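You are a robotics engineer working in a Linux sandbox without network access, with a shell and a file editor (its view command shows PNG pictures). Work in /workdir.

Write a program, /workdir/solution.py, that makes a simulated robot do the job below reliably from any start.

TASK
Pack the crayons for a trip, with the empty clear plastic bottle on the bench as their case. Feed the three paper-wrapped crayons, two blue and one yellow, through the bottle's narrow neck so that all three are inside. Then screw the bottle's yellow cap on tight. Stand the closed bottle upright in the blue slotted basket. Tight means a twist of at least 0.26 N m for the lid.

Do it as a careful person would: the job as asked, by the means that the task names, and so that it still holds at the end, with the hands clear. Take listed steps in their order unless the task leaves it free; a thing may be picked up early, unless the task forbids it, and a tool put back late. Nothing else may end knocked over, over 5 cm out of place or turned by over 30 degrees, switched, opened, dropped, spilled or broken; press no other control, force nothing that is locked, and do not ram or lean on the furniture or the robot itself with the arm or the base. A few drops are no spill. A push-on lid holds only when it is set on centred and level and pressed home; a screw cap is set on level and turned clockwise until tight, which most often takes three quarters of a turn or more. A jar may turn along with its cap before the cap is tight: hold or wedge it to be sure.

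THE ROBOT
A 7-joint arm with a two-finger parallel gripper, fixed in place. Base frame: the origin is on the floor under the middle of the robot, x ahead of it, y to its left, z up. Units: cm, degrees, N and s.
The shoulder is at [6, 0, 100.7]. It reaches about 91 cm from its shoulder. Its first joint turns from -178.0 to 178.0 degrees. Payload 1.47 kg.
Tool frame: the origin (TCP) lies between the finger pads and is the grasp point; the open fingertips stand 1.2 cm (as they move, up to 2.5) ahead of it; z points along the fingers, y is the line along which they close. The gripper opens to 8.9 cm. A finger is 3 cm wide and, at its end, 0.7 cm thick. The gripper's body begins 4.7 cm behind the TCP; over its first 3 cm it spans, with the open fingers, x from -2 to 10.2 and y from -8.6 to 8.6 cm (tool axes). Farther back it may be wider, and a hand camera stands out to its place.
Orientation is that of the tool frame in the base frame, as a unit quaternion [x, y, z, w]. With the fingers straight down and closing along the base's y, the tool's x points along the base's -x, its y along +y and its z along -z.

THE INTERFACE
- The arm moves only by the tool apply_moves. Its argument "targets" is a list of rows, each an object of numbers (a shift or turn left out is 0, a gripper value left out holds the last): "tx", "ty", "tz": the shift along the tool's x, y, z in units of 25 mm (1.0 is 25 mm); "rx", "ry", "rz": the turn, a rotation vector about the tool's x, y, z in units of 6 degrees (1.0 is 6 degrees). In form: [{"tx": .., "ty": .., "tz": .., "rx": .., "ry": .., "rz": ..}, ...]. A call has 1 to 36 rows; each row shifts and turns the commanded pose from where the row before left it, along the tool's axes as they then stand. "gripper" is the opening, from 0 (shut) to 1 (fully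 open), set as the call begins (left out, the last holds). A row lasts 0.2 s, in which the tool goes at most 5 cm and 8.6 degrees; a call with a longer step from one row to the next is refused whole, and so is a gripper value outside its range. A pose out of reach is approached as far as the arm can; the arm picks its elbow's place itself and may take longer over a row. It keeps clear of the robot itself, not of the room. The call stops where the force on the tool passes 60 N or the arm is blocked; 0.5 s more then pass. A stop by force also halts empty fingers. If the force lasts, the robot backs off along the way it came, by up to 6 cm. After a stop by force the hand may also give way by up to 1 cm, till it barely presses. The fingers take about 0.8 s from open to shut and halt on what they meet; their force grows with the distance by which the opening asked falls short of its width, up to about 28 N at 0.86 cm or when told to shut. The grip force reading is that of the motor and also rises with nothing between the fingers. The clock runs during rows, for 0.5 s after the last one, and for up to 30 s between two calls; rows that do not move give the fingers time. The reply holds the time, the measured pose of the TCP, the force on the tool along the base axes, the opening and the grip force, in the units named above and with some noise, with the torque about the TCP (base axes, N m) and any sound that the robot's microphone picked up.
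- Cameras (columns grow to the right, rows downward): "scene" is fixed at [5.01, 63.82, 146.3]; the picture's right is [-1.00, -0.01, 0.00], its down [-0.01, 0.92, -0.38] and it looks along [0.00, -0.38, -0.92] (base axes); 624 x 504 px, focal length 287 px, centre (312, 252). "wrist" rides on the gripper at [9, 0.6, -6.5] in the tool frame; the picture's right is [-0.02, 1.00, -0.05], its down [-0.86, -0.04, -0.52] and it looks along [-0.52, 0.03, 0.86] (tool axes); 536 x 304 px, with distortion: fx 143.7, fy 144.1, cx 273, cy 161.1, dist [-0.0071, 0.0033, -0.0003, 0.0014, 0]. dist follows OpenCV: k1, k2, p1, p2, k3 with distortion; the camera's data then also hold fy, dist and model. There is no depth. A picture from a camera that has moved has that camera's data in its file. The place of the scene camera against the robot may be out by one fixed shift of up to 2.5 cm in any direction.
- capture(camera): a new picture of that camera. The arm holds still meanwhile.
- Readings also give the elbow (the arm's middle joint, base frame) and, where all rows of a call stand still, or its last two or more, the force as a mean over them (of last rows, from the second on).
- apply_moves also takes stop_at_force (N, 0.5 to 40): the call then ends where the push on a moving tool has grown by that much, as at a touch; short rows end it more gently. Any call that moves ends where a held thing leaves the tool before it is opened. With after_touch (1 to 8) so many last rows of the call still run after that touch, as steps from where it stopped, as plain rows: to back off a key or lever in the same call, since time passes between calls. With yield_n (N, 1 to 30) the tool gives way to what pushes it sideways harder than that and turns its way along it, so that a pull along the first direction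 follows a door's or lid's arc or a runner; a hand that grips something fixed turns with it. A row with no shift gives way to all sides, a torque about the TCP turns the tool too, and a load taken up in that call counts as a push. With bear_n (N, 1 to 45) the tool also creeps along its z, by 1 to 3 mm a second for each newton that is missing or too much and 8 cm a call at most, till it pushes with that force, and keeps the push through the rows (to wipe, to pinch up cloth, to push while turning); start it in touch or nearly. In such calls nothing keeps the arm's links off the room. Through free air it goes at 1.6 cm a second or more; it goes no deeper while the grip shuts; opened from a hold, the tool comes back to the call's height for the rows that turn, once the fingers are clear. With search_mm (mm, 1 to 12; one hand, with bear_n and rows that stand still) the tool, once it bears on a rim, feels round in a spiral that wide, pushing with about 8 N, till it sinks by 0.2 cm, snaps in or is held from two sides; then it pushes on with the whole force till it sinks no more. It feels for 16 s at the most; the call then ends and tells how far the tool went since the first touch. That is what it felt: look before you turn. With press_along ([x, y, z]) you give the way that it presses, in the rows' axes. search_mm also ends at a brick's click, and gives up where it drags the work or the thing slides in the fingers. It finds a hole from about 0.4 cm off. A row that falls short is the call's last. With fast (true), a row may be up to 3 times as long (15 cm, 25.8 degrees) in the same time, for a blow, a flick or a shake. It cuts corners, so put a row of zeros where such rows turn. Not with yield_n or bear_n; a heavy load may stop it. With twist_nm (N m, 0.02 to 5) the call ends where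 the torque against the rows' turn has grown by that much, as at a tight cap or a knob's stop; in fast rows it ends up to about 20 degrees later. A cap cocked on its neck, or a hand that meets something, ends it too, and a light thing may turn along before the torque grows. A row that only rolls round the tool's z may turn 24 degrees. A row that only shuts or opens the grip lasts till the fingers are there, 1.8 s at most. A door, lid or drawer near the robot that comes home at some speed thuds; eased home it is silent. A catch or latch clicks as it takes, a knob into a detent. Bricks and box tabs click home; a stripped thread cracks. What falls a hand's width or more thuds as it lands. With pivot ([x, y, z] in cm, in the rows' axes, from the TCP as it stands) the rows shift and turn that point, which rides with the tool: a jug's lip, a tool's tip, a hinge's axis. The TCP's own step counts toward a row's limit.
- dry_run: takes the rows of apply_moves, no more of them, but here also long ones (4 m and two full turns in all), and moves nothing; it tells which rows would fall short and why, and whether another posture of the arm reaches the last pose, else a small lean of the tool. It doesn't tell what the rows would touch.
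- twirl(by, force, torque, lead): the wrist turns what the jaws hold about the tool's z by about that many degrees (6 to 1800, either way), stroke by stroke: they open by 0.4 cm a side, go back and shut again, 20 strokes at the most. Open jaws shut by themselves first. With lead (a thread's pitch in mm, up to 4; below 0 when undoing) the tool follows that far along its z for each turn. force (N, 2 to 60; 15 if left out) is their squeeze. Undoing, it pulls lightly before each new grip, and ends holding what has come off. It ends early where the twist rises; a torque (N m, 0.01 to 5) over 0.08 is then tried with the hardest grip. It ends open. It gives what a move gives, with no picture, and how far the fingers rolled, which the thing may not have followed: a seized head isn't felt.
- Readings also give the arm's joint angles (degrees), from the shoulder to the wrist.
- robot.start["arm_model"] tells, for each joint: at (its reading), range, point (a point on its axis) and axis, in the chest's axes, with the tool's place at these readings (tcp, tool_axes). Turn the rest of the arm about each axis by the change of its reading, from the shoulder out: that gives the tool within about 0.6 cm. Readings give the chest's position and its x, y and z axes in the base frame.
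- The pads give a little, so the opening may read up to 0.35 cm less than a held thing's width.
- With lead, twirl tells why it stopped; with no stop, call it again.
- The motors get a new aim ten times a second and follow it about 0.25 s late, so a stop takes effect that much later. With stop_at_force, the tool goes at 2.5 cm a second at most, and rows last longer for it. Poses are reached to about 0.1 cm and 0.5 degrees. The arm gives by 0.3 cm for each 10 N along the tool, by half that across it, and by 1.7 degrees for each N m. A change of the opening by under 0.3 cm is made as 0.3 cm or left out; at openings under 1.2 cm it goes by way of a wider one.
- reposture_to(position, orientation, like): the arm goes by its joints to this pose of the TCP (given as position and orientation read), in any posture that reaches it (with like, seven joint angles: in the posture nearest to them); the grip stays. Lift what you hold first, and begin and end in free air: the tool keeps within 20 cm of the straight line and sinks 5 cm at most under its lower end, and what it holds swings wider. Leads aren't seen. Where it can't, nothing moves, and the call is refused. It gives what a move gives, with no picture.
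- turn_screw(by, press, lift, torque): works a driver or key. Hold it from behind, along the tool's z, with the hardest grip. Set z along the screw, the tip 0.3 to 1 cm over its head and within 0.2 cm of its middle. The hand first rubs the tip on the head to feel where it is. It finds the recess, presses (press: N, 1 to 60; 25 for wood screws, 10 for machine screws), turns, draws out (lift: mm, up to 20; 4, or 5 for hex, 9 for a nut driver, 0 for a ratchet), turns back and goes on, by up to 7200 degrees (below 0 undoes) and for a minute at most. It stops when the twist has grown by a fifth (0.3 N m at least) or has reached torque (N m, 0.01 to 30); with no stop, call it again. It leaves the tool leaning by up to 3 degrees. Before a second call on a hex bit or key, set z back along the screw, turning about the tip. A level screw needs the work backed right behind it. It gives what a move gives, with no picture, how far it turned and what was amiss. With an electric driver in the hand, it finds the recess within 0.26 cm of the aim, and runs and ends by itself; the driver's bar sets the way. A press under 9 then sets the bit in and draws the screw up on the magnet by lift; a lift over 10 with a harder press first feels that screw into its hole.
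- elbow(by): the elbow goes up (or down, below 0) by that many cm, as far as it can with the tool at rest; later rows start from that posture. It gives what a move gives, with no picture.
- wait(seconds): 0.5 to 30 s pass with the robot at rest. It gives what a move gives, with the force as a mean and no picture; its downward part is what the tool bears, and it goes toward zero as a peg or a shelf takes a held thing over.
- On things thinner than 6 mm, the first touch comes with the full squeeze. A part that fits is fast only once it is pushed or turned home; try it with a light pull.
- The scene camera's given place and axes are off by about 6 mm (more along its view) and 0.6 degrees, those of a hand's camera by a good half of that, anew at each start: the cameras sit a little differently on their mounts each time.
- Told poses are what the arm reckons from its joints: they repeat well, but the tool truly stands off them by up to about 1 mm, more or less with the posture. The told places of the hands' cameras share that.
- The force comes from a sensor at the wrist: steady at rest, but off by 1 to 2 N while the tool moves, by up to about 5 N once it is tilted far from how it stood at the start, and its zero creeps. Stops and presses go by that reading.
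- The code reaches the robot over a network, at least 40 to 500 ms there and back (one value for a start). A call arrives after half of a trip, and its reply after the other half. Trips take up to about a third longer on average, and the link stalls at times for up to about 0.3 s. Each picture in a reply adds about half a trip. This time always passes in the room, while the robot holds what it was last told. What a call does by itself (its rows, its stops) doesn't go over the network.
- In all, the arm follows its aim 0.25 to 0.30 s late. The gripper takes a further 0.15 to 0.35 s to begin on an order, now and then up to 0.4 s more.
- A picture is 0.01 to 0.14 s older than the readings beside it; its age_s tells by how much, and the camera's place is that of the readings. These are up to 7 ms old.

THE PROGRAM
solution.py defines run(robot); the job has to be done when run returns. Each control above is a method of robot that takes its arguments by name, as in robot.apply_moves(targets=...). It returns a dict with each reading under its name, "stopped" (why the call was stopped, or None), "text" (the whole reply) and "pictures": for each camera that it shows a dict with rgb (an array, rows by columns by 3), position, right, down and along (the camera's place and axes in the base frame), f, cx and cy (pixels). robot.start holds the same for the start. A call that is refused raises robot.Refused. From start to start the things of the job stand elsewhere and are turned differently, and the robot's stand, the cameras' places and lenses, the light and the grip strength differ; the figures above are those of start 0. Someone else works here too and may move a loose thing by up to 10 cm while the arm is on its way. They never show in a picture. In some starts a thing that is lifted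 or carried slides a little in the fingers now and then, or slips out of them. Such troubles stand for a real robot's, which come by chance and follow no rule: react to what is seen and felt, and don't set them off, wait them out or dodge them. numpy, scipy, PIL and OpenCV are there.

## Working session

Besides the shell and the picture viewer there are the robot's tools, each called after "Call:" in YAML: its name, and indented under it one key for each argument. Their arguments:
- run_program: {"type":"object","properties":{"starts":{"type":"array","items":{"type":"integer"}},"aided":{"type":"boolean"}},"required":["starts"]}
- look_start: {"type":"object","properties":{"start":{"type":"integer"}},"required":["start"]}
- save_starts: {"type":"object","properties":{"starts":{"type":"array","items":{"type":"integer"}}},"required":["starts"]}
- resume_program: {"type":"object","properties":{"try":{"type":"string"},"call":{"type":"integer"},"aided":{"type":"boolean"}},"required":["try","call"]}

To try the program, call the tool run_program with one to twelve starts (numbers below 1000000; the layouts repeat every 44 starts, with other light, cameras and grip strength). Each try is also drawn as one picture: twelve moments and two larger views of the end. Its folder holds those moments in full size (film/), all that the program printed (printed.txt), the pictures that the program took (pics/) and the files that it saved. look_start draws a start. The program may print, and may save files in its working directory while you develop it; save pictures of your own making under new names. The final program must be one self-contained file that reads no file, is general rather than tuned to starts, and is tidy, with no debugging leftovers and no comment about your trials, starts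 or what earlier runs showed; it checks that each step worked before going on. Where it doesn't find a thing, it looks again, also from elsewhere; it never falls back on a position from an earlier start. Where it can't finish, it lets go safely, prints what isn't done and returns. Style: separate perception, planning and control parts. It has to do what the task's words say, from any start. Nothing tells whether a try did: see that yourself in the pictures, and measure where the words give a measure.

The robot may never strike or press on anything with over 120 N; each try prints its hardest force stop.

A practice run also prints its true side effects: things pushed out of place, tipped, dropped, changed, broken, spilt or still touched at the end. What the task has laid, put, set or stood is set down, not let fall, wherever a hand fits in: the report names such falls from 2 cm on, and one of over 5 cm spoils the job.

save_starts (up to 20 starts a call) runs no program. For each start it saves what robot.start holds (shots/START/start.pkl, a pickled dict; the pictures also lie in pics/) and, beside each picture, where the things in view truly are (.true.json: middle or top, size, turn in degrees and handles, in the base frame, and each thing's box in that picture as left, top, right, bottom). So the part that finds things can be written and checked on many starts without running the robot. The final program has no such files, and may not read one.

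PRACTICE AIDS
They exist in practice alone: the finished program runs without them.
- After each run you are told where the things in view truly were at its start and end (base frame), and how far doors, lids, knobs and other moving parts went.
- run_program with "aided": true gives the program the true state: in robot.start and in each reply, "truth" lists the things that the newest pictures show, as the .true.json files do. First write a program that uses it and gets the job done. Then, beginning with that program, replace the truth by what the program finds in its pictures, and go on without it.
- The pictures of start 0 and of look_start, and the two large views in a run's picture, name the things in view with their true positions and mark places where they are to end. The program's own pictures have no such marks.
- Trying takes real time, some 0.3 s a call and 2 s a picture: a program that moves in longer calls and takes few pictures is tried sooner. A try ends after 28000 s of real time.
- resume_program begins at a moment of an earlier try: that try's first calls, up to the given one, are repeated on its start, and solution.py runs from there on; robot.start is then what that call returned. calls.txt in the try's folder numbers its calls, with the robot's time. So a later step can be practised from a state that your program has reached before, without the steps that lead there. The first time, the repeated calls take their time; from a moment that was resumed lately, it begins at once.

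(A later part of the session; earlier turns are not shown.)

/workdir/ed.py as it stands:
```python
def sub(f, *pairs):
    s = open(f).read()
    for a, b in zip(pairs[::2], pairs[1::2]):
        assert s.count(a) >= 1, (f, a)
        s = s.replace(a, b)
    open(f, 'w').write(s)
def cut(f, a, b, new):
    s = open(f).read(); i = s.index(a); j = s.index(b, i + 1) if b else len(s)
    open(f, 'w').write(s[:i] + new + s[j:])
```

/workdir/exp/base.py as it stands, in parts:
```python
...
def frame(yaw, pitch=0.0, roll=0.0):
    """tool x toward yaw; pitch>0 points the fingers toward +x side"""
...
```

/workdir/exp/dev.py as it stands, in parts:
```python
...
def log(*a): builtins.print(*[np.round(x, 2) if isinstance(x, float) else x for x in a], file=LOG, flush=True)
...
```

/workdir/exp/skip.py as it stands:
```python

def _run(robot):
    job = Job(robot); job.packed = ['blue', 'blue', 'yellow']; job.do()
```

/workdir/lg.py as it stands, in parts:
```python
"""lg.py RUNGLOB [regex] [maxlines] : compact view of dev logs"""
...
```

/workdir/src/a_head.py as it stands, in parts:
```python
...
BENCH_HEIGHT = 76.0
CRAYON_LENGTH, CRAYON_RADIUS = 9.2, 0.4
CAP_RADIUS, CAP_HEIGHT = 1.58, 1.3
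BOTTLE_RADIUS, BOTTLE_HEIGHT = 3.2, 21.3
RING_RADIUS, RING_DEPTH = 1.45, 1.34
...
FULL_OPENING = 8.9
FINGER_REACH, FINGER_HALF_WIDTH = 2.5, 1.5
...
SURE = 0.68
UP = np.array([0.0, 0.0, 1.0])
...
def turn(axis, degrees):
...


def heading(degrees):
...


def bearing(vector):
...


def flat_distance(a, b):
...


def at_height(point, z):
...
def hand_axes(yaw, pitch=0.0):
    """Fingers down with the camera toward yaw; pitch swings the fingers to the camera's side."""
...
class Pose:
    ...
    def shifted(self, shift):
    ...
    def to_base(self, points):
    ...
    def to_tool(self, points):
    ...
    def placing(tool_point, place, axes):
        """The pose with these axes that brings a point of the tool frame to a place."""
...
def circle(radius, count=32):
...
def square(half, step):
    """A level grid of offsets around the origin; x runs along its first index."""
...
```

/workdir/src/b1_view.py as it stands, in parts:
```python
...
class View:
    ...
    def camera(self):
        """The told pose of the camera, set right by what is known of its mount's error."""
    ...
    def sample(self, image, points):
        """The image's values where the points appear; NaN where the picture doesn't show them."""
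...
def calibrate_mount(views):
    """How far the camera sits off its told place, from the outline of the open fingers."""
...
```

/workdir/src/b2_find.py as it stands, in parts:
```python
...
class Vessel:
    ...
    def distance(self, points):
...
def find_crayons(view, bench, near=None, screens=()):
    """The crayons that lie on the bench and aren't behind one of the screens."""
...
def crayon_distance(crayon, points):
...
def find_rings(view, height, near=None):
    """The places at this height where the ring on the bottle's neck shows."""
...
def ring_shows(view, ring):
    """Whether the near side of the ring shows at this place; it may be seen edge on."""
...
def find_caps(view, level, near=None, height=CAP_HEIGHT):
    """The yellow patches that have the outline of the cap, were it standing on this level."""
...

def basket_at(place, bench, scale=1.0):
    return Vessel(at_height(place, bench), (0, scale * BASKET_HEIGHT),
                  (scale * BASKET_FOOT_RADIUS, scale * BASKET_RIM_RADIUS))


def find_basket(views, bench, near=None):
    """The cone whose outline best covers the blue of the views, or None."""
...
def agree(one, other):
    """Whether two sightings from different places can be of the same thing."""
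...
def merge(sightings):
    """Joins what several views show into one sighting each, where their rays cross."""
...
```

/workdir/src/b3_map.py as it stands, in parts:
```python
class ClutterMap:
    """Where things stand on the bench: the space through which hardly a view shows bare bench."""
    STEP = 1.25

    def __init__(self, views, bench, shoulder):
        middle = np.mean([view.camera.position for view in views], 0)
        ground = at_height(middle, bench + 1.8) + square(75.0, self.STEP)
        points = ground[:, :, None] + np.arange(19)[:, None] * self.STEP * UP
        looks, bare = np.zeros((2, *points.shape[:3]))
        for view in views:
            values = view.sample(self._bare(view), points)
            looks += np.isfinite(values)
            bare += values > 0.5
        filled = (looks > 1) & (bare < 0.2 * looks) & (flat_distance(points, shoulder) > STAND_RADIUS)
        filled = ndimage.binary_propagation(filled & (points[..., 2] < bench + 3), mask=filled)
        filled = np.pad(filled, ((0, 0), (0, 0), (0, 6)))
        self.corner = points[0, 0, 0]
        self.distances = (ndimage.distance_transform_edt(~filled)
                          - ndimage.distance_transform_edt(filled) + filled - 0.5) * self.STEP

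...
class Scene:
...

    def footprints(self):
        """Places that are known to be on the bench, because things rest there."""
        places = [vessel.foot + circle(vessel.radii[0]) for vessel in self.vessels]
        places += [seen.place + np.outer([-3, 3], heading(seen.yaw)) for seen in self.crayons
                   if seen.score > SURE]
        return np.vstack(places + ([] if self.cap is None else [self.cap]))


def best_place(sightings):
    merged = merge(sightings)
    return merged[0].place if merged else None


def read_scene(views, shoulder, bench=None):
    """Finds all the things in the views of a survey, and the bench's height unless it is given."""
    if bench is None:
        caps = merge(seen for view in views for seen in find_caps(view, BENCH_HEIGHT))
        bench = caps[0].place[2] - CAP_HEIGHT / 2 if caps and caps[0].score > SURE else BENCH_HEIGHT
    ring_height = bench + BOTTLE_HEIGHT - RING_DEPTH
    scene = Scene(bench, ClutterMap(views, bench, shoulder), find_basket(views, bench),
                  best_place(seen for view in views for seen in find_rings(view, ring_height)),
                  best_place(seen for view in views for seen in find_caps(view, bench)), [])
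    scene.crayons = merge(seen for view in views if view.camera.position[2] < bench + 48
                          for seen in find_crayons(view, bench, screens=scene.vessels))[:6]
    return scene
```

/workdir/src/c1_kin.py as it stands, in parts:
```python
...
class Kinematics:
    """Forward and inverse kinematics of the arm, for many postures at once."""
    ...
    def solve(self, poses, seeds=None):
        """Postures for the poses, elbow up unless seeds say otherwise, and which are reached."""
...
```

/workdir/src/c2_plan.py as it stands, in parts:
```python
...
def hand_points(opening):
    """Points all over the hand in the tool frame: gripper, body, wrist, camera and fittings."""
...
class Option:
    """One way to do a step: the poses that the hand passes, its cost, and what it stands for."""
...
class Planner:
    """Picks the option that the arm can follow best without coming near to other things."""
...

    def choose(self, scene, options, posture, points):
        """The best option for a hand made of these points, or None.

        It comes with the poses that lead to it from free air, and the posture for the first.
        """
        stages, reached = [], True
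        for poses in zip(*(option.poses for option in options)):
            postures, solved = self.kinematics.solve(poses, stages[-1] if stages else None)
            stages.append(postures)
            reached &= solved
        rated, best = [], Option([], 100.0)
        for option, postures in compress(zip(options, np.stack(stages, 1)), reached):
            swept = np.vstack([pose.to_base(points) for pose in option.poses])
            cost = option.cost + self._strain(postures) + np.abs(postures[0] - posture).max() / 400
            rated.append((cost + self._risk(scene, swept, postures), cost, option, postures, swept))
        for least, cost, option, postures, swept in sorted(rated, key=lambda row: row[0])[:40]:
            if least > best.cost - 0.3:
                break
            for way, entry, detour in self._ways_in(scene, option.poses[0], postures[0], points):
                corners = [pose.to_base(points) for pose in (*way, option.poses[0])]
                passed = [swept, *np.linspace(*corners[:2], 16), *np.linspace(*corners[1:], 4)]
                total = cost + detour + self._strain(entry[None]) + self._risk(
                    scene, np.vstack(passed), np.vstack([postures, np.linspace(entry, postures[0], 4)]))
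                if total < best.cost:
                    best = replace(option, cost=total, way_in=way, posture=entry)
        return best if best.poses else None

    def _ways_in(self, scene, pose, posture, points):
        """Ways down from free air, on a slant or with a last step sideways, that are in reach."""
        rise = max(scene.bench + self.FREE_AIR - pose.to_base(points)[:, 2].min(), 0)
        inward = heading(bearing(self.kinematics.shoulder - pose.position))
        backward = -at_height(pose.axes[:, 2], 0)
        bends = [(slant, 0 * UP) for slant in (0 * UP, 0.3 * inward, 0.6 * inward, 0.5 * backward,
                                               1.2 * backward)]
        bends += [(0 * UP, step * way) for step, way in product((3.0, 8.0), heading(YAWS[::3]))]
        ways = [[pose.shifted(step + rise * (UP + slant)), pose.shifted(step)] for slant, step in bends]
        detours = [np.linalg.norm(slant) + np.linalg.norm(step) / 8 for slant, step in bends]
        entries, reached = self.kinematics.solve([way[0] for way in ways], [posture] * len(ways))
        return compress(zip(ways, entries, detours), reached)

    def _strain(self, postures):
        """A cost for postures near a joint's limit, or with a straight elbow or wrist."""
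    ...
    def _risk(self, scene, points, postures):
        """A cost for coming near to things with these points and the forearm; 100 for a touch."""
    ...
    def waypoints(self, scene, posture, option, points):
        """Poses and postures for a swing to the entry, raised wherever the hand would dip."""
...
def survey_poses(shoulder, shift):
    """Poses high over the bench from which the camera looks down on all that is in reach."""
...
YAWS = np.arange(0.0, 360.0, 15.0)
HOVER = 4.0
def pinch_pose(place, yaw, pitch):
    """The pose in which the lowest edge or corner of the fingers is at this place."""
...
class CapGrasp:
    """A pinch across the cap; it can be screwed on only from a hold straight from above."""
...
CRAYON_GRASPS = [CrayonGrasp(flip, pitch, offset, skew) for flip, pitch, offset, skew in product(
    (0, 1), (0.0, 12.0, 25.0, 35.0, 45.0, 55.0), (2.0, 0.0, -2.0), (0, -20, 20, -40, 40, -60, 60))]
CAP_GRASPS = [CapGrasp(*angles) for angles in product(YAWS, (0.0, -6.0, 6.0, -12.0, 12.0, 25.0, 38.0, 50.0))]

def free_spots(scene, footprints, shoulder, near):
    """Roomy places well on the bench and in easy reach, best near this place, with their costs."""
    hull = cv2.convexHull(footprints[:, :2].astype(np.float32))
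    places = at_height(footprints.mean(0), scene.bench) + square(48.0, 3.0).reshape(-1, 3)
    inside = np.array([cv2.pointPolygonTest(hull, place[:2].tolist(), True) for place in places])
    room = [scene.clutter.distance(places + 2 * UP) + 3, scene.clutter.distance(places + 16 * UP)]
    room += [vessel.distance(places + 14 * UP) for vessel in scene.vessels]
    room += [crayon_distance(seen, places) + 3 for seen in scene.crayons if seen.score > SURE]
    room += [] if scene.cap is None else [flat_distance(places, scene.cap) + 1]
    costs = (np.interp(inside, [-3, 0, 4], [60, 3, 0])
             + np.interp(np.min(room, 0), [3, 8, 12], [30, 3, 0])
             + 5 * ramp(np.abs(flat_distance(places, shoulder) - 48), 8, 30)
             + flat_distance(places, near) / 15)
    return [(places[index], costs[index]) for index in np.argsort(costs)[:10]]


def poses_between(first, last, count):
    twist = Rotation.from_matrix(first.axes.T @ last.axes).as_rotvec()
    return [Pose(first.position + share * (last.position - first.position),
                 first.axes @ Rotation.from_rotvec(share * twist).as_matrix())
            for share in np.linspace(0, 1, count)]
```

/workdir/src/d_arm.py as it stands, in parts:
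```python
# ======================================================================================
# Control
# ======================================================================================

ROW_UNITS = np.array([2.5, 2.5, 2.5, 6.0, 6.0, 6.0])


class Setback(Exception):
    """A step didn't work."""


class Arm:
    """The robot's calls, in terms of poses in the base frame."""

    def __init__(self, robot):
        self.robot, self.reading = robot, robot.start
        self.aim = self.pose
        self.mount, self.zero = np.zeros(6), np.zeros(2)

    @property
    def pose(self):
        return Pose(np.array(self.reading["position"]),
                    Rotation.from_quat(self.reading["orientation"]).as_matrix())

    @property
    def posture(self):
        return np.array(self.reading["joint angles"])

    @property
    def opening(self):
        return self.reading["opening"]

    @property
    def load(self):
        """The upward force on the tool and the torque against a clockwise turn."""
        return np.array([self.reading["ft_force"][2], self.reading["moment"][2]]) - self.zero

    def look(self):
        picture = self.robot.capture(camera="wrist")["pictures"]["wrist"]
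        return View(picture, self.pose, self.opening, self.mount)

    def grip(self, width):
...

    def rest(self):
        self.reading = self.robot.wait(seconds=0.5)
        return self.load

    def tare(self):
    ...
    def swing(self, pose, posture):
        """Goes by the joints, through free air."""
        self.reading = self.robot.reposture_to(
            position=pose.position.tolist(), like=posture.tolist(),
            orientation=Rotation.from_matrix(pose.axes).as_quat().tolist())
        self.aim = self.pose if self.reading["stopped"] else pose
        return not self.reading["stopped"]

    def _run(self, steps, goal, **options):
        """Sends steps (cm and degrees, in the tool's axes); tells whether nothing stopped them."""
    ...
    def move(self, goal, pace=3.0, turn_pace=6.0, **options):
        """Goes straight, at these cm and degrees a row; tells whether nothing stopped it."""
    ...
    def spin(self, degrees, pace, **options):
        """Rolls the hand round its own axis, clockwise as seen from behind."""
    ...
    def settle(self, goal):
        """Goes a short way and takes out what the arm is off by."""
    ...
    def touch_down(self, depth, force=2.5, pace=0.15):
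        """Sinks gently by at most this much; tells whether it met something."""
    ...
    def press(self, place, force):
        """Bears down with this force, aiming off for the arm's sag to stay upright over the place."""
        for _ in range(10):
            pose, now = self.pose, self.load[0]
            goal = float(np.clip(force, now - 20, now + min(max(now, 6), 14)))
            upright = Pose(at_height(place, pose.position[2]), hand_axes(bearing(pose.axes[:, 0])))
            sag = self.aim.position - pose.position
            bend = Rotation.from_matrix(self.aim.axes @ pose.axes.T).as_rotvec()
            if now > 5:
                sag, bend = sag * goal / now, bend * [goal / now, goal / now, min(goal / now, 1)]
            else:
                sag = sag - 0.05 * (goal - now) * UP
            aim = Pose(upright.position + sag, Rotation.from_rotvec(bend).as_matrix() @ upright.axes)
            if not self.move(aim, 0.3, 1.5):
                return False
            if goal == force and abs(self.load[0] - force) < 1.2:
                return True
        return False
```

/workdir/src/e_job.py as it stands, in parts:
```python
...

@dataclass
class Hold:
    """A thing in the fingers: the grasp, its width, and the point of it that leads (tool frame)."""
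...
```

View /workdir/tmp/m.png

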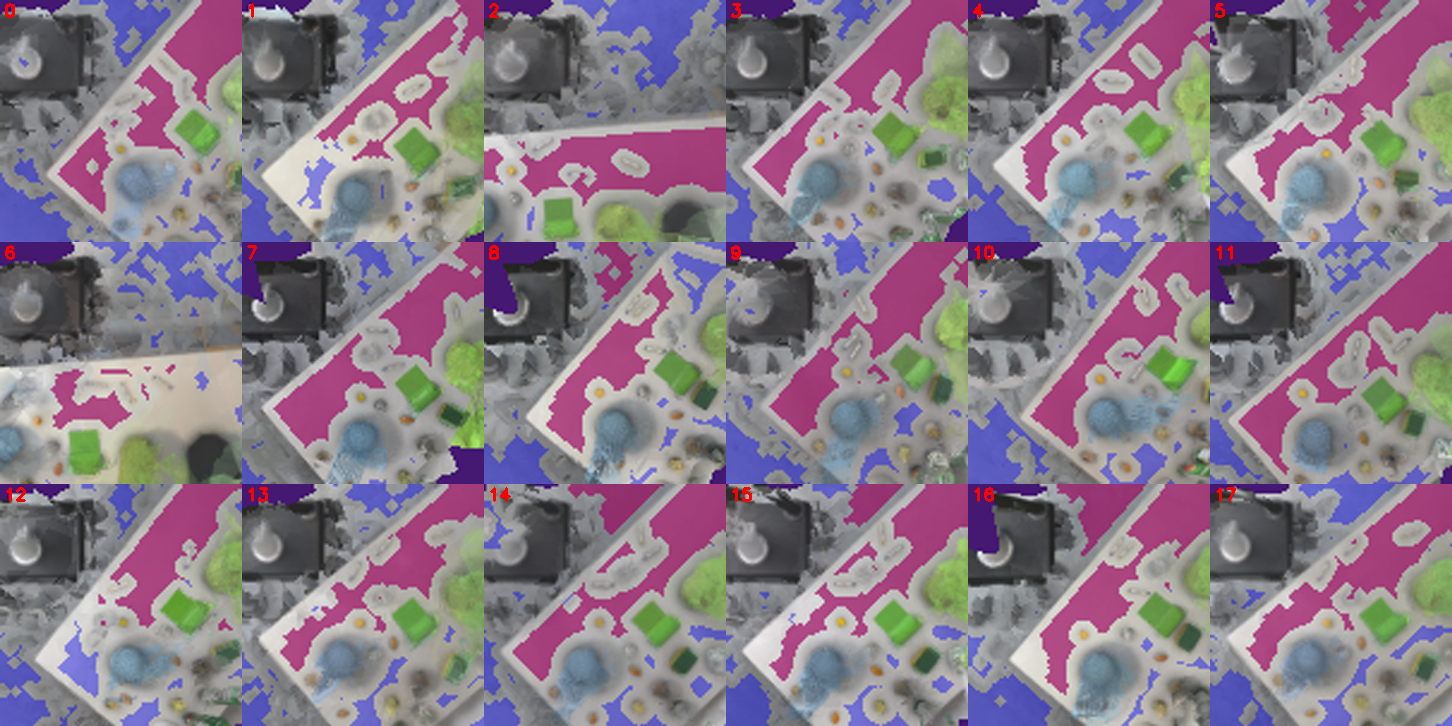

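```bash
cd /workdir && python3 - <<'E'
from ed import *
# ---------- perception
sub('src/b3_map.py','def __init__(self, views, bench, shoulder):','def __init__(self, views, bench, shoulder, known):',
'''    """Where things stand on the bench: the space through which hardly a view shows bare bench."""''',
'''    """Where other things stand: the space through which hardly a view shows bare bench."""''',
'''        filled = np.pad(filled''','''        for vessel in known:
            filled &= vessel.distance(points) > 2.0
        filled = np.pad(filled''')
cut('src/b3_map.py','@dataclass\nclass Scene','    @property\n    def mouth','''def find_bare_places(views, bench):
    """Places where the bench is bare, and how far each is from its edge or from anything on it.

    Seen from all sides, the bench is smooth, and it is lighter and warmer in hue than the floor.
    """
    grid = at_height(np.mean([view.camera.position for view in views], 0), bench) + square(55.0, 1.0)
    colours = [view.sample(cv2.GaussianBlur(view.colour, (5, 5), 2), grid) for view in views]
    colour = np.ma.median(np.ma.masked_invalid(colours), 0).filled(-1)
    slope = np.linalg.norm([weight * ndimage.gaussian_gradient_magnitude(colour[..., index], 1.0)
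                            for index, weight in enumerate((1, 2, 2))], axis=0)
    room = ndimage.distance_transform_edt((slope < 0.028) & (np.abs(colour) < [0.45, 0.2, 0.15]).all(-1))
    regions, count = ndimage.label(room > 2)
    labels, warmth = np.arange(1, count + 1), colour @ [0.3, 1.0, -1.0]
    sizes, means = np.bincount(regions.ravel())[1:], np.array(ndimage.mean(warmth, regions, labels))
    least = max([0.02, *(means[np.argsort(sizes * means)[-1:]] - 0.06)])
    bare = np.isin(regions, labels[(sizes > 150) & (means > least)])
    return np.column_stack([grid[bare], room[bare]])


@dataclass
class Scene:
    """What is known of the bench and the things on it; None for a thing that isn't found."""
    bench: float
    bare: np.ndarray
    basket: Vessel
    ring: np.ndarray
    cap: np.ndarray
    crayons: list = ()
    clutter: ClutterMap = None

''')
cut('src/b3_map.py','\n    def footprints',None,'''

def best_place(sightings):
    merged = merge(sightings)
    return merged[0].place if merged else None


def read_scene(views, shoulder, capped, bench=None):
    """Finds all the things in the views of a survey, and the bench's height unless it is given."""
    if bench is None:
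        caps = merge(seen for view in views for seen in find_caps(view, BENCH_HEIGHT))
        bench = caps[0].place[2] - CAP_HEIGHT / 2 if caps and caps[0].score > SURE else BENCH_HEIGHT
    ring_height = bench + BOTTLE_HEIGHT - RING_DEPTH
    ring = best_place(seen for view in views for seen in find_necks(view, ring_height, capped))
    cap = None if capped else best_place(seen for view in views for seen in find_caps(view, bench))
    scene = Scene(bench, find_bare_places(views, bench), find_basket(views, bench), ring, cap)
    scene.clutter = ClutterMap(views, bench, shoulder, scene.vessels)
    scene.crayons = merge(seen for view in views if view.camera.position[2] < bench + 48
                          for seen in find_crayons(view, bench, screens=scene.vessels))[:6]
    return scene


''')
sub('src/b2_find.py','def basket_at(','''def find_necks(view, height, capped, near=None):
    """The places of the ring at this height; with the cap on, the two are one yellow patch."""
    if not capped:
        return find_rings(view, height, near)
    return [replace(seen, place=at_height(seen.place, height))
            for seen in find_caps(view, height - 0.15, near, RING_DEPTH + 0.5)]


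def basket_at(''')
# ---------- planning
cut('src/c2_plan.py','    def choose(','        for least, cost','''    def _rate(self, scene, options, posture, points):
        """The options that are in reach, best first, each with its cost with and without risk."""
        stages, reached, rated = [], True, []
        for poses in zip(*(option.poses for option in options)):
            postures, solved = self.kinematics.solve(poses, stages[-1] if stages else None)
            stages.append(postures)
            reached &= solved
        for option, *postures in compress(zip(options, *stages), np.atleast_1d(reached)):
            swept, postures = np.vstack([pose.to_base(points) for pose in option.poses]), np.array(postures)
            cost = option.cost + self._strain(postures) + np.abs(postures[0] - posture).max() / 400
            rated.append((cost + self._risk(scene, swept, postures), cost, option, postures, swept))
        return sorted((row for row in rated if row[0] < 100), key=lambda row: row[0])

    def choose_path(self, scene, options, posture, points):
        """The best of options that begin where the hand is, or None."""
        rated = self._rate(scene, options, posture, points)
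        return replace(rated[0][2], cost=rated[0][0]) if rated else None

    def choose(self, scene, options, posture, points):
        """The best option for a hand made of these points, or None.

        It comes with the poses that lead to it from free air, and the posture for the first.
        """
        best = Option([], 100.0)
''')
sub('src/c2_plan.py','in sorted(rated, key=lambda row: row[0])[:40]:','in self._rate(scene, options, posture, points)[:40]:')
cut('src/c2_plan.py','def free_spots','def poses_between','''def free_spots(scene, shoulder, near):
    """Roomy places on the bench, in easy reach and best near this place, with their costs."""
    places, bare = scene.bare[:, :3], scene.bare[:, 3]
    room = [scene.clutter.distance(places + 2 * UP) + 3, scene.clutter.distance(places + 16 * UP)]
    room += [vessel.distance(places + 14 * UP) for vessel in scene.vessels]
    room += [crayon_distance(seen, places) for seen in scene.crayons if seen.score > SURE]
    room += [] if scene.cap is None else [flat_distance(places, scene.cap) - 3]
    costs = (np.interp(bare, [2, 4, 6], [8, 1.5, 0]) + np.interp(np.min(room, 0), [3, 8, 14], [30, 4, 0])
             + np.interp(flat_distance(places, shoulder), [25, 39, 47, 60, 90], [10, 0, 0, 10, 60])
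             + flat_distance(places, near) / 15)
    spots = []
    for place, cost in zip(places[np.argsort(costs)], np.sort(costs)):
        if len(spots) < 10 and all(flat_distance(place, other) > 3.5 for other, _ in spots):
            spots.append((place, cost))
    return spots


def stow_paths(scene, shoulder, pose, foot):
    """Paths for a bottle that hangs from the hand: up, over the basket's rim and down inside.

    High up the arm doesn't reach far, so there the hand leans back and the foot swings out.
    """
    def standing(place, height, lean):
        axes = hand_axes(bearing(place - shoulder), lean)
        return Pose.placing(foot, at_height(place, scene.bench + height), axes)

    basket, options = scene.basket, []
    for above, lean, inward in product((3.0, 6.0), (8.0, 14.0, 20.0, 26.0, 32.0), (0.0, 1.0, 2.0)):
        goal = basket.foot - inward * heading(bearing(basket.foot - shoulder))
        height = basket.heights[-1] + above
        corners = [standing(pose.to_base(foot), height, min(lean, 14.0)), standing(goal, height, lean),
                   standing(goal, 2.0, 0.0)]
        poses = [*poses_between(pose, corners[0], 5)[1:], *poses_between(*corners[:2], 9)[1:],
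                 *poses_between(*corners[1:], 4)[1:]]
        options.append(Option(poses, above / 10 + lean / 15 + inward, corners))
    return options


''')
s=open('src/c2_plan.py').read().rstrip('\n')+'\n\n\n'; open('src/c2_plan.py','w').write(s)
# ---------- control
sub('src/d_arm.py','''        self.reading = self.robot.reposture_to(
            position=pose.position.tolist(), like=posture.tolist(),
            orientation=Rotation.from_matrix(pose.axes).as_quat().tolist())
''','''        try:
            self.reading = self.robot.reposture_to(
                position=pose.position.tolist(), like=posture.tolist(),
                orientation=Rotation.from_matrix(pose.axes).as_quat().tolist())
        except self.robot.Refused:
            return False
''','sag, bend = sag * goal / now, bend * [goal / now, goal / now, min(goal / now, 1)]','sag, bend = sag * goal / now, bend * goal / now',
'@ pose.axes.T).as_rotvec()\n            if now','@ pose.axes.T).as_rotvec() * [1, 1, 0]\n            if now',
'    def rest(self):','''    def release(self, width):
        """Lets go gently, and then opens to this width."""
        self.grip(self.opening + 0.4)
        self.grip(width)

    def rest(self):''')
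open('src/e_job.py','w').write('''# ======================================================================================
# The job
# ======================================================================================

CRAYON_OPENING, CAP_OPENING, PRESS_OPENING = 3.0, 4.6, 1.3
CRAYON_COLOURS = ["blue", "blue", "yellow"]
STROKES = ((28.0, 0.36), (43.0, 0.36), (57.0, 0.34), (57.0, 0.3), (57.0, 0.28), (57.0, 0.28))
TIGHT = 0.26


@dataclass
class Hold:
    """A thing in the fingers. Its points, and the one that it rests on, are in the tool frame."""
    thing: str
    final: bool
    width: float
    axes: np.ndarray
    foot: np.ndarray
    body: np.ndarray
    colour: str = "yellow"

    @property
    def points(self):
        return np.vstack([hand_points(self.width + 1.0), self.body])


class Job:
    def __init__(self, robot):
        self.arm = Arm(robot)
        self.kinematics = Kinematics(robot.start)
        self.shoulder = self.kinematics.shoulder
        self.planner = Planner(self.kinematics)
        self.scene = self.site = self.hold = None
        self.unpacked = list(CRAYON_COLOURS)
        self.bottle_moves = 0
        self.capped = self.stowed = False
        self.twist = None

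    # ---- Getting about and looking ----

    def plan(self, scene, options, points, what):
        option = self.planner.choose(scene, options, self.arm.posture, points)
        if option is None:
            raise Setback(f"the hand has no clear way to {what}")
        log('PLAN', what, option.cost)
        return option

    def follow(self, *poses, pace=3.0, turn_pace=6.0):
        if not all(self.arm.move(pose, pace, turn_pace) for pose in poses):
            raise Setback("the arm was stopped on its way")

    def go_to(self, option, points):
        """Swings through free air to the option's entry and goes in to its first pose."""
        self.withdraw()
        self.check_hold()
        for pose, posture in self.planner.waypoints(self.scene, self.arm.posture, option, points):
            if not self.arm.swing(pose, posture):
                raise Setback("the arm was stopped on its way")
        self.site = option
        self.follow(option.way_in[1])
        self.follow(option.poses[0], pace=1.5)

    def withdraw(self):
        """Goes up and back out to free air the way the hand came in."""
        arm, site, self.site = self.arm, self.site, None
        if site is None:
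            return
        above = at_height(arm.aim.position, site.poses[0].position[2])
        for place, pace in ((above, 1.0), (site.way_in[1].position, 1.5), (site.way_in[0].position, 3.0)):
            if place[2] > arm.aim.position[2] - 0.5 and np.linalg.norm(place - arm.aim.position) > 0.5:
                goal = Pose(place, arm.aim.axes)
                if not arm.move(goal, pace) and arm.dropped:
                    arm.move(goal, pace)

    def survey(self, shift=0.0):
        self.withdraw()
        if self.hold is None:
            self.arm.grip(FULL_OPENING)
        poses, views = survey_poses(self.shoulder, shift), []
        for pose, posture, reached in zip(poses, *self.kinematics.solve(poses)):
            if reached and self.arm.swing(pose, posture):
                views.append(self.arm.look())
        if self.scene is None:
            self.arm.mount[:] = calibrate_mount(views)
        self.scene = read_scene(views, self.shoulder, self.capped, self.scene and self.scene.bench)
        log('SCENE', self.scene.bench, self.scene.basket and self.scene.basket.foot[:2], 'ring', self.scene.ring, 'cap', self.scene.cap, [(*c.place[:2].round(1).tolist(), round(c.yaw), c.colour[0], round(float(c.score), 2)) for c in self.scene.crayons[:4]])

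    def sight_bottle(self):
        """Measures the neck anew; tells whether it is about where it was thought to be."""
        scene = self.scene
        found = find_necks(self.arm.look(), scene.ring[2], self.capped, scene.ring)
        if not found:
            raise Setback("the bottle isn't where it was")
        shift, scene.ring = flat_distance(found[0].place, scene.ring), found[0].place
        log('RING' if shift < 1.5 else 'NOTE bottle moved', found[0].place, found[0].score, shift)
        return shift < 1.5

    # ---- Taking things up and laying them down ----

    def approach(self, scene, grasps, place_of, opening, what):
        """Brings the hand over a thing for the best grasp, or takes up the bottle if in the way."""
        options = [Option([pose.shifted(HOVER * UP), pose], grasp.cost, grasp)
                   for grasp in grasps for pose in [place_of(grasp)]]
        points = hand_points(opening)
        option = self.planner.choose(scene, options, self.arm.posture, points)
        cost = option.cost if option else 100
        if cost > 14 and scene.bottle and self.bottle_moves < 3:
            freed = self.planner.choose(replace(scene, ring=None), options, self.arm.posture, points)
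            log('NOTE cramped', what, cost, freed and freed.cost)
            if freed and freed.cost < cost - 7:
                return self.pick_bottle()
        if option is None:
            raise Setback(f"the hand has no clear way to {what}")
        log('PLAN', what, option.label, option.cost)
        self.withdraw()
        self.arm.grip(opening)
        self.go_to(option, points)
        return option.label

    def take(self, thing, final, widths, foot, body, colour="yellow"):
        """Shuts the fingers on a thing whose points are given in the base frame."""
        arm, opening = self.arm, self.arm.opening
        arm.grip(0.0)
        if not widths[0] < arm.opening < widths[1]:
            arm.grip(opening)
            raise Setback(f"the fingers missed the {thing}")
        pose = arm.pose
        self.hold = Hold(thing, final, arm.opening, pose.axes, pose.to_tool(foot) * [1, 0, 1],
                         pose.to_tool(body), colour)
        arm.look()  # debug

    def check_hold(self):
        if self.hold and abs(self.arm.opening - self.hold.width) > 0.3:
            raise Setback(f"the {self.hold.thing} slipped")

    def lay_down(self):
        """Sets what is held on a free spot; it stays low on the way if the way is clear."""
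        arm, hold = self.arm, self.hold
        scene = replace(self.scene, ring=None) if hold.thing == "bottle" else self.scene
        spots = free_spots(scene, self.shoulder, arm.pose.position)
        rests = [(Pose.placing(hold.foot, spot + 0.1 * UP, turn("z", yaw) @ hold.axes), cost)
                 for (spot, cost), yaw in product(spots, YAWS[::2])]
        options = [Option([*poses_between(rest.shifted(lift * UP), start, 8), rest], cost + lift / 4)
                   for (rest, cost), lift in product(rests, (0.8, 3.0, 8.0))
                   for start in [Pose(at_height(arm.aim.position, rest.position[2] + lift), arm.aim.axes)]
                   if rest.axes[:, 1] @ arm.aim.axes[:, 1] > -0.1 and arm.aim.to_base(hold.foot)[2] < scene.bench + 9]
        option = self.planner.choose(scene, options, arm.posture, hold.points)
        log('LOW', option and (option.cost, option.poses[0].position))
        if option and (option.cost < 20 or hold.thing == "bottle"):
            self.follow(option.poses[-2], pace=0.6)
            self.site = option
            self.follow(option.poses[0], pace=1.0, turn_pace=5.0)
        else:
            options = [Option([rest.shifted(HOVER * UP), rest], cost) for rest, cost in rests]
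            option = self.plan(scene, options, hold.points, "a free spot")
            self.go_to(option, hold.points)
        arm.touch_down(arm.pose.position[2] - option.poses[-1].position[2] + 0.4, pace=0.25)
        place = arm.pose.to_base(hold.foot)
        if hold.thing == "bottle":
            arm.rise(-0.06)
            self.scene.ring = at_height(place, self.scene.ring[2])
        arm.release(CAP_OPENING)
        self.hold = None
        arm.rise(HOVER)
        if hold.thing == "bottle":
            self.sight_bottle()
        elif hold.thing == "cap":
            scene.cap = best_place(find_caps(arm.look(), scene.bench, place))
        else:
            scene.crayons[:0] = [replace(seen, score=1.0) for seen in find_crayons(arm.look(), scene.bench, place)
                                 if flat_distance(seen.place, place) < 7 and seen.colour == hold.colour][:1]

    def pick_bottle(self):
        """Takes the bottle from above: by its neck to move it aside, or by its cap to stow it."""
        scene, arm = self.scene, self.arm
        outward = bearing(scene.ring - self.shoulder)
        grasps = [CapGrasp(outward, 0.0)]
        if not self.capped:
            grasps += [CapGrasp(outward + yaw, pitch) for yaw, pitch in product((-30, 0, 30), (12.0, 25.0))]
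        level = scene.ring[2] + (-0.3 if self.capped else 0.1)
        grasp = self.approach(replace(scene, ring=None), grasps, lambda grasp: grasp.pose(scene.ring, level + 1.5),
                              CAP_OPENING + 1.0, "the bottle")
        if not self.sight_bottle():
            return
        arm.settle(grasp.pose(scene.ring, level + 2.4))
        if arm.touch_down(2.4, pace=0.3):
            raise Setback("the fingers caught on the bottle")
        foot = at_height(scene.ring, scene.bench)
        body = np.vstack([foot + circle(BOTTLE_RADIUS, 10) + z * UP for z in (0, 4, 8, 12, 16)])
        self.take("bottle", self.capped, (2.2, 3.6), foot, body)
        self.bottle_moves += 1

    # ---- The crayons ----

    def pick_crayon(self):
        scene, arm = self.scene, self.arm
        crayon = next((seen for seen in scene.crayons if seen.colour in self.unpacked), None)
        if crayon is None:
            raise Setback("a crayon isn't to be seen")
        others = [seen for seen in scene.crayons if seen is not crayon]
        grasp = self.approach(replace(scene, crayons=others), CRAYON_GRASPS,
                              lambda grasp: grasp.pose(crayon, scene.bench), CRAYON_OPENING + 0.6, "a crayon")
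        if grasp is None:
            return
        scene.crayons = others
        found = [seen for seen in find_crayons(arm.look(), scene.bench, crayon.place) if agree(seen, crayon)]
        if not found:
            raise Setback("a crayon isn't where it was")
        crayon = replace(found[0], yaw=crayon.yaw + (found[0].yaw - crayon.yaw + 90) % 180 - 90)
        log('CRAYON', crayon.place, crayon.yaw, crayon.score)
        arm.move(grasp.pose(crayon, scene.bench + 0.9), 1.0, gripper=CRAYON_OPENING / FULL_OPENING)
        touched = arm.touch_down(2.0)
        level = arm.pose.to_base(hand_points(CRAYON_OPENING))[:, 2].min()
        log('BENCH', level, level - scene.bench)
        if not touched or abs(level - scene.bench) > 0.6:
            raise Setback("the fingers didn't get down to the bench")
        scene.bench = level
        arm.rise(0.06)
        way = heading(bearing(arm.pose.axes[:, 0]))
        middle = crayon.place + grasp.offset * (way - heading(crayon.yaw + 180 * grasp.flip))
        ends = at_height(middle, level + CRAYON_RADIUS) + np.outer([-0.5, 0.5], CRAYON_LENGTH * way)
        self.take("crayon", grasp.final, (0.5, 1.2), at_height(middle, level), ends, crayon.colour)

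    def feed_crayon(self):
        scene, arm, hold = self.scene, self.arm, self.hold
        tail, lead = hold.body * [1, 0, 1]
        way = (lead - tail) / np.linalg.norm(lead - tail)
        pitch = np.degrees(np.arcsin(way[2]))
        depth = (lead - [FINGER_HALF_WIDTH, 0, FINGER_REACH]) @ way - 0.8

        def poses(yaw):
            return [Pose.placing(lead, scene.mouth + height * UP, hand_axes(yaw, lean))
                    for height, lean in ((5.0, -30.0), (1.5, pitch - 90), (-depth, pitch - 90))]

        option = self.plan(replace(scene, ring=None), [Option(poses(yaw), 0.0, yaw) for yaw in YAWS],
                           hold.points, "the bottle")
        self.go_to(option, hold.points)
        if not self.sight_bottle():
            return
        above, aligned, _ = poses(option.label)
        self.follow(aligned, pace=1.0, turn_pace=5.0)
        self.check_hold()
        arm.look()  # debug
        if arm.touch_down(depth + 1.5, 2.5, 0.3):
            raise Setback("a crayon caught on the neck")
        if not ring_shows(arm.look(), scene.ring):
            raise Setback("the bottle isn't under the crayon")
        arm.grip(2.2)
        self.hold = None
        self.unpacked.remove(hold.colour)
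        arm.look()  # debug
        self.follow(aligned, above, pace=1.0, turn_pace=5.0)

    # ---- The cap ----

    def pick_cap(self):
        scene, arm = self.scene, self.arm
        if scene.cap is None:
            raise Setback("the cap isn't to be seen")
        grasp = self.approach(replace(scene, cap=None), CAP_GRASPS,
                              lambda grasp: grasp.pose(scene.cap, scene.bench), CAP_OPENING, "the cap")
        if grasp is None:
            return
        expected, cap = scene.cap, best_place(find_caps(arm.look(), scene.bench, scene.cap))
        scene.cap = cap
        log('CAP', cap)
        if cap is None or flat_distance(cap, expected) > 1.5:
            log('NOTE cap moved', expected, cap)
            return
        arm.settle(grasp.pose(cap, scene.bench + 1.6))
        arm.touch_down(1.6, pace=0.3)
        foot = at_height(cap, scene.bench)
        self.take("cap", grasp.final, (2.8, 3.6), foot, [foot])
        scene.cap = None

    def set_cap_on(self):
        scene, arm, hold = self.scene, self.arm, self.hold
        yaw = bearing(scene.ring - self.shoulder) + 150
        mouth = scene.mouth

        def pose(ahead, height, lean=0.0):
            edge = mouth + (CAP_BORE + ahead) * heading(yaw) + height * UP
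            return Pose.placing(hold.foot + [CAP_BORE, 0, 0], edge, hand_axes(yaw, -lean))

        option = self.plan(replace(scene, ring=None), [Option([pose(0, 5.5), pose(0, 0)])], hold.points, "the neck")
        self.go_to(option, hold.points)
        if not self.sight_bottle():
            return
        mouth = scene.mouth
        arm.settle(pose(0.5, 0.8))
        self.check_hold()
        arm.tare()
        if not arm.touch_down(1.8, 1.5, 0.12):
            raise Setback("the cap didn't meet the neck")
        self.check_hold()
        mouth[2] = arm.pose.to_base(hold.foot)[2]
        log('RIM', mouth[2] - scene.mouth[2])
        # The fit is too close to aim for: the cap's lowered edge hooks the neck and centres it.
        self.follow(pose(0.5, 0.3), pose(0.55, 0.3, 14), pose(0.55, -0.22, 14), pose(-0.4, -0.22, 14),
                    pose(-0.4, -0.25), pose(0, -0.25), pace=0.15, turn_pace=2.0)
        arm.touch_down(1.0, 2.5, 0.12)
        sunk = mouth[2] - arm.pose.to_base(hold.foot)[2]
        log('SUNK', sunk)
        if not 0.4 < sunk < 1.1:
            raise Setback("the cap didn't sink over the neck")
        self.hold, self.capped = None, True
        for force in (5.0, 8.0, 12.0):
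            arm.press(mouth, force)
            arm.spin(100, 12.0, twist_nm=0.2)
        arm.press(mouth, 2.0)
        log('DOWN', mouth[2] - arm.pose.to_base(hold.foot)[2])
        arm.release(CAP_OPENING)

    def tighten(self):
        """Bears on the cap with the fingertips, so that the bench holds the bottle, and turns it."""
        scene, arm, points = self.scene, self.arm, hand_points(CAP_OPENING)
        yaw = bearing(scene.ring - self.shoulder) + 140

        def pose(height):
            return pinch_pose(scene.mouth + height * UP, yaw, 0.0)

        self.go_to(self.plan(replace(scene, ring=None), [Option([pose(5.0), pose(0.0)])], points, "the cap"), points)
        if not self.sight_bottle():
            return
        arm.grip(PRESS_OPENING)
        arm.settle(pose(1.2))
        arm.tare()
        if not arm.touch_down(1.8):
            raise Setback("the fingers didn't meet the cap")
        log('TOP', arm.pose.position[2] - FINGER_REACH - scene.mouth[2])
        self.twist = 0.0
        for force, twist in STROKES:
            pressed = arm.press(scene.ring, force)
            log('PRESS', pressed, arm.load, arm.reading['stopped'])
            arm.spin(35, 3.0, twist_nm=twist)
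            self.twist = max(self.twist, twist if arm.twisted else arm.load[1])
            log('TWIST', force, twist, arm.twisted, arm.load, arm.pose.position - scene.mouth, arm.reading['stopped'])
            if arm.twisted:
                break
        log('TIGHT', self.twist, force)
        arm.press(scene.ring, 2.0)
        arm.rise(1.0, 0.3)

    def stow(self):
        scene, arm, hold = self.scene, self.arm, self.hold
        if scene.basket is None:
            raise Setback("the basket isn't to be seen")
        around = replace(scene, ring=None, basket=None)
        option = self.planner.choose_path(around, stow_paths(scene, self.shoulder, arm.aim, hold.foot), arm.posture, hold.points)
        if option is None:
            raise Setback("the bottle has no clear way to the basket")
        lifted, over, inside = option.label
        log('PLAN stow', option.cost, over.axes[2, 2])
        self.follow(arm.aim.shifted(2.0 * UP), pace=0.6)
        self.follow(lifted, pace=2.0)
        self.site = None
        arm.look()  # debug
        self.follow(over, pace=2.0)
        basket = find_basket([arm.look()], scene.bench, scene.basket.foot)
        log('BASKET', basket and (basket.foot - scene.basket.foot, basket.heights))
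        self.site = Option([inside.shifted(1.5 * UP)], way_in=[over, inside.shifted(1.5 * UP)])
        self.follow(inside, pace=1.5)
        if not arm.touch_down(3.0):
            raise Setback("the bottle didn't meet the basket's floor")
        self.check_hold()
        arm.rise(-0.06)
        arm.look()  # debug
        scene.ring = arm.pose.to_base(hold.foot) + (scene.ring[2] - scene.bench) * UP
        log('FLOOR', arm.pose.to_base(hold.foot) - scene.basket.foot)
        arm.release(CAP_OPENING + 1.5)
        self.hold = None
        arm.rise(3.2)
        self.stowed = self.sight_bottle()

    # ---- The whole ----

    def next_step(self):
        hold = self.hold
        if hold and not hold.final:
            return self.lay_down
        if hold and hold.thing == "bottle":
            return self.stow
        if self.scene.ring is None:
            raise Setback("the bottle isn't to be seen")
        if hold:
            return self.feed_crayon if hold.thing == "crayon" else self.set_cap_on
        if self.unpacked:
            return self.pick_crayon
        if self.capped:
            return self.tighten if self.twist is None else self.pick_bottle
        well_placed = 34 < flat_distance(self.scene.ring, self.shoulder) < 53
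        return self.pick_cap if well_placed or self.bottle_moves > 1 else self.pick_bottle

    def do(self):
        self.survey()
        setbacks = 0
        for _ in range(30):
            if self.stowed:
                break
            try:
                self.next_step()()
            except Setback as setback:
                log('SETBACK', setback, '|', self.arm.reading['stopped'])
                self.arm.look()  # debug
                setbacks += 1
                if setbacks > 3:
                    break
                if self.hold and self.arm.opening < 0.4:
                    self.hold = None
                self.survey((-1) ** setbacks * 6.0)
        self.withdraw()
        log('END', self.unpacked, self.capped, self.twist, self.stowed)


def run(robot):
    Job(robot).do()
''')
sub('src/a_head.py','CAP_RADIUS, CAP_HEIGHT = 1.58, 1.3','CAP_RADIUS, CAP_BORE, CAP_HEIGHT = 1.58, 1.4, 1.3')
sub('src/d_arm.py','    def look(self):','''    @property
    def dropped(self):
        return "left the tool" in (self.reading["stopped"] or "")

    @property
    def twisted(self):
        return "torque" in (self.reading["stopped"] or "") or "twist" in (self.reading["stopped"] or "")

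    def look(self):''')
sub('src/c2_plan.py','''        rise = max(scene.bench + self.FREE_AIR - pose.to_base(points)[:, 2].min(), 0)
''','''        lowest = pose.to_base(points[points[:, 2] < FINGER_REACH + 0.1])[:, 2].min()
        rise = max(scene.bench + self.FREE_AIR - lowest, 0)
''')
E
grep -h "stopped" runs/026_start14/log.txt | grep spin | head -1 | cut -c 90-300; sed -i "s/job.packed = .*; job.do/job.unpacked = []; job.do/" exp/skip.py; python3 build.py exp/dev.py; python3 -c "import solution" ; rm -f log.txt
```

```text
: the torque grew by the amount asked; the commanded pose is now the measured one
```

Call:
run_program:
  starts: [0,22]
  aided: true

```text
start 0: the program ran to its end; ended at 548 s after 376 calls; force stops 0; side effects: none; picture: runs/027_start0/film.png
truly, at the start (base frame, cm): crayon middle [16.7, 66.3, 76.3], turned 179.0 degrees; bottle top [31.7, 35.3, 76.3], turned -170.0 degrees; crayon middle [7.4, 58.5, 76.3], turned -131.0 degrees; crayon middle [21.2, 41.7, 76.3], turned 116.0 degrees; water bottle middle [31.7, 35.3, 86.6], turned -170.0 degrees
truly, at the end (base frame, cm): crayon middle [54.5, 45.9, 81.2], turned 129.0 degrees; bottle top [55.0, 45.0, 76.7], turned 66.0 degrees; crayon middle [54.1, 44.7, 80.9], turned -78.0 degrees; crayon middle [55.2, 44.8, 80.8], turned 9.0 degrees; water bottle middle [55.0, 45.0, 87.0], turned 66.0 degrees; blue waste basket top [55.0, 45.0, 76.3], turned 50.0 degrees; lid middle [55.0, 45.0, 97.3], turned -109.0 degrees; waste basket middle [55.0, 45.0, 86.5], turned 50.0 degrees; paper ball middle [48.3, 60.6, 78.1], turned 22.0 degrees; paper ball middle [73.4, 38.8, 78.1], turned 9.0 degrees; orange peel middle [75.5, 50.7, 76.5], turned 128.0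 degrees; paper ball middle [68.2, 64.0, 78.4], turned 46.0 degrees; orange peel middle [49.4, 71.6, 76.6], turned 37.0 degrees; paper cup middle [60.1, 76.6, 81.5], turned 66.0 degrees

start 22: the program ran to its end; ended at 383 s after 307 calls; force stops 0; side effects: none; picture: runs/027_start22/film.png
truly, at the start (base frame, cm): crayon middle [24.3, 60.6, 76.6], turned 81.0 degrees; bottle top [15.5, 65.5, 76.6], turned 151.0 degrees; crayon middle [7.4, 54.8, 76.6], turned -47.0 degrees; crayon middle [5.7, 51.0, 76.6], turned -37.0 degrees; water bottle middle [15.5, 65.5, 86.8], turned 151.0 degrees; lid middle [42.0, 37.3, 76.8], turned 13.0 degrees; paper ball middle [41.9, 55.1, 78.4], turned -17.0 degrees
truly, at the end (base frame, cm): crayon middle [23.4, 43.3, 80.4], turned 156.0 degrees; bottle top [23.5, 43.2, 76.6], turned -179.0 degrees; crayon middle [23.5, 41.7, 81.1], turned 90.0 degrees; water bottle middle [23.5, 43.2, 86.8], turned -179.0 degrees; blue waste basket top [56.3, 43.1, 76.6], turned 46.0 degrees; waste basket middle [56.3, 43.1, 86.7], turned 46.0 degrees; lid middle [42.0, 37.3, 76.8], turned 13.0 degrees; paper ball middle [41.9, 55.1, 78.4], turned -17.0 degrees
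```

```bash
cd /workdir && python3 lg.py 027 '^[A-Z]' 45 130 | grep -v -E "^(CRAYON|BENCH|RING|CAP )"
```

```text
== 027_start0 64
SCENE 75.96 [54.96 45.27] ring [31.57 35.46 95.97] cap [41.51 39.67 76.61] [(16.5, 66.2, 178, 'b', 0.93), (20.9, 41.7, 115, 'b', 0
PLAN a crayon CrayonGrasp(flip=1, pitch=35.0, offset=2.0, skew=0) 1.22
PLAN the bottle 0.15
SETBACK the crayon slipped | None
SCENE 75.94 [54.91 45.3 ] ring [31.55 35.44 95.97] cap [41.46 39.71 76.6 ] [(15.9, 63.4, 173, 'b', 0.92), (20.8, 41.8, 115, 'b', 0
PLAN a crayon CrayonGrasp(flip=1, pitch=35.0, offset=2.0, skew=0) 1.39
PLAN the bottle 0.15
SETBACK the arm was stopped on its way | the held thing left the tool; the commanded pose is now the measured one
SCENE 75.93 [55. 45.18] ring [31.55 35.46 96.07] cap [41.5 39.69 76.72] [(23.2, 51.0, 158, 'b', 0.9), (20.8, 41.6, 115, 'b', 0.89)
PLAN a crayon CrayonGrasp(flip=1, pitch=35.0, offset=2.0, skew=0) 0.87
PLAN the bottle 0.15
PLAN a crayon CrayonGrasp(flip=1, pitch=35.0, offset=2.0, skew=0) 0.88
PLAN the bottle 0.14
PLAN a crayon CrayonGrasp(flip=1, pitch=45.0, offset=2.0, skew=0) 2.12
PLAN the bottle 0.29
NOTE cramped the cap 56.09 6.01
PLAN the bottle CapGrasp(yaw=54.05088062833786, pitch=0.0) 0.31
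LOW (3.3325711882734605, ([44.52, 26. , 99.76]))
PLAN the cap CapGrasp(yaw=0.0, pitch=50.0) 6.35
LOW (10.488191379183649, ([31.7 , 45.87, 81.95]))
PLAN the cap CapGrasp(yaw=300.0, pitch=0.0) 0.19
PLAN the neck 0.68
RIM -0.17
SUNK 0.68
DOWN 0.93
PLAN the cap 0.72
== 027_start22 43
SCENE 76.23 [56.43 43.27] ring [15.47 65.49 96.15] cap [42.02 37.38 76.88] [(5.6, 50.9, 323, 'b', 0.87), (7.2, 54.7, 314, 'y', 0.8
PLAN a crayon CrayonGrasp(flip=0, pitch=25.0, offset=2.0, skew=0) 3.02
PLAN the bottle 0.1
SETBACK the crayon slipped | None
SCENE 76.12 [56.43 43.18] ring [15.52 65.53 96.16] cap [42.01 37.34 76.87] [(7.2, 54.7, 314, 'y', 0.86), (5.5, 51.0, 325, 'b', 0.8
PLAN a crayon CrayonGrasp(flip=0, pitch=35.0, offset=2.0, skew=0) 2.67
PLAN the bottle 0.1
SETBACK the crayon slipped | None
SCENE 76.12 [56.37 43.18] ring [15.43 65.51 96.22] cap [42.01 37.36 76.88] [(5.5, 51.0, 325, 'b', 0.89), (10.2, 51.6, 316, 'y', 0.
PLAN a crayon CrayonGrasp(flip=0, pitch=25.0, offset=2.0, skew=0) 2.74
PLAN the bottle 0.1
PLAN a crayon CrayonGrasp(flip=1, pitch=35.0, offset=2.0, skew=0) 1.97
PLAN the bottle 0.22
SETBACK the crayon slipped | None
SCENE 76.14 [56.38 43.2 ] ring [15.49 65.47 96.13] cap [42.02 37.35 76.89] [(12.4, 49.4, 316, 'y', 0.85), (24.1, 60.4, 84, 'b', 0.
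PLAN a crayon CrayonGrasp(flip=1, pitch=35.0, offset=2.0, skew=0) 0.64
PLAN the bottle 0.22
PLAN a crayon CrayonGrasp(flip=0, pitch=45.0, offset=2.0, skew=0) 2.74
PLAN the bottle 0.25
PLAN the bottle CapGrasp(yaw=81.84922879125291, pitch=0.0) 2.52
LOW (1.9295339469195858, ([23.34, 43.15, 99.92]))
PLAN the cap CapGrasp(yaw=75.0, pitch=0.0) 5.56
NOTE cap moved [42.02 37.35 76.89] None
SETBACK the cap isn't to be seen | None
END [] False None False
```

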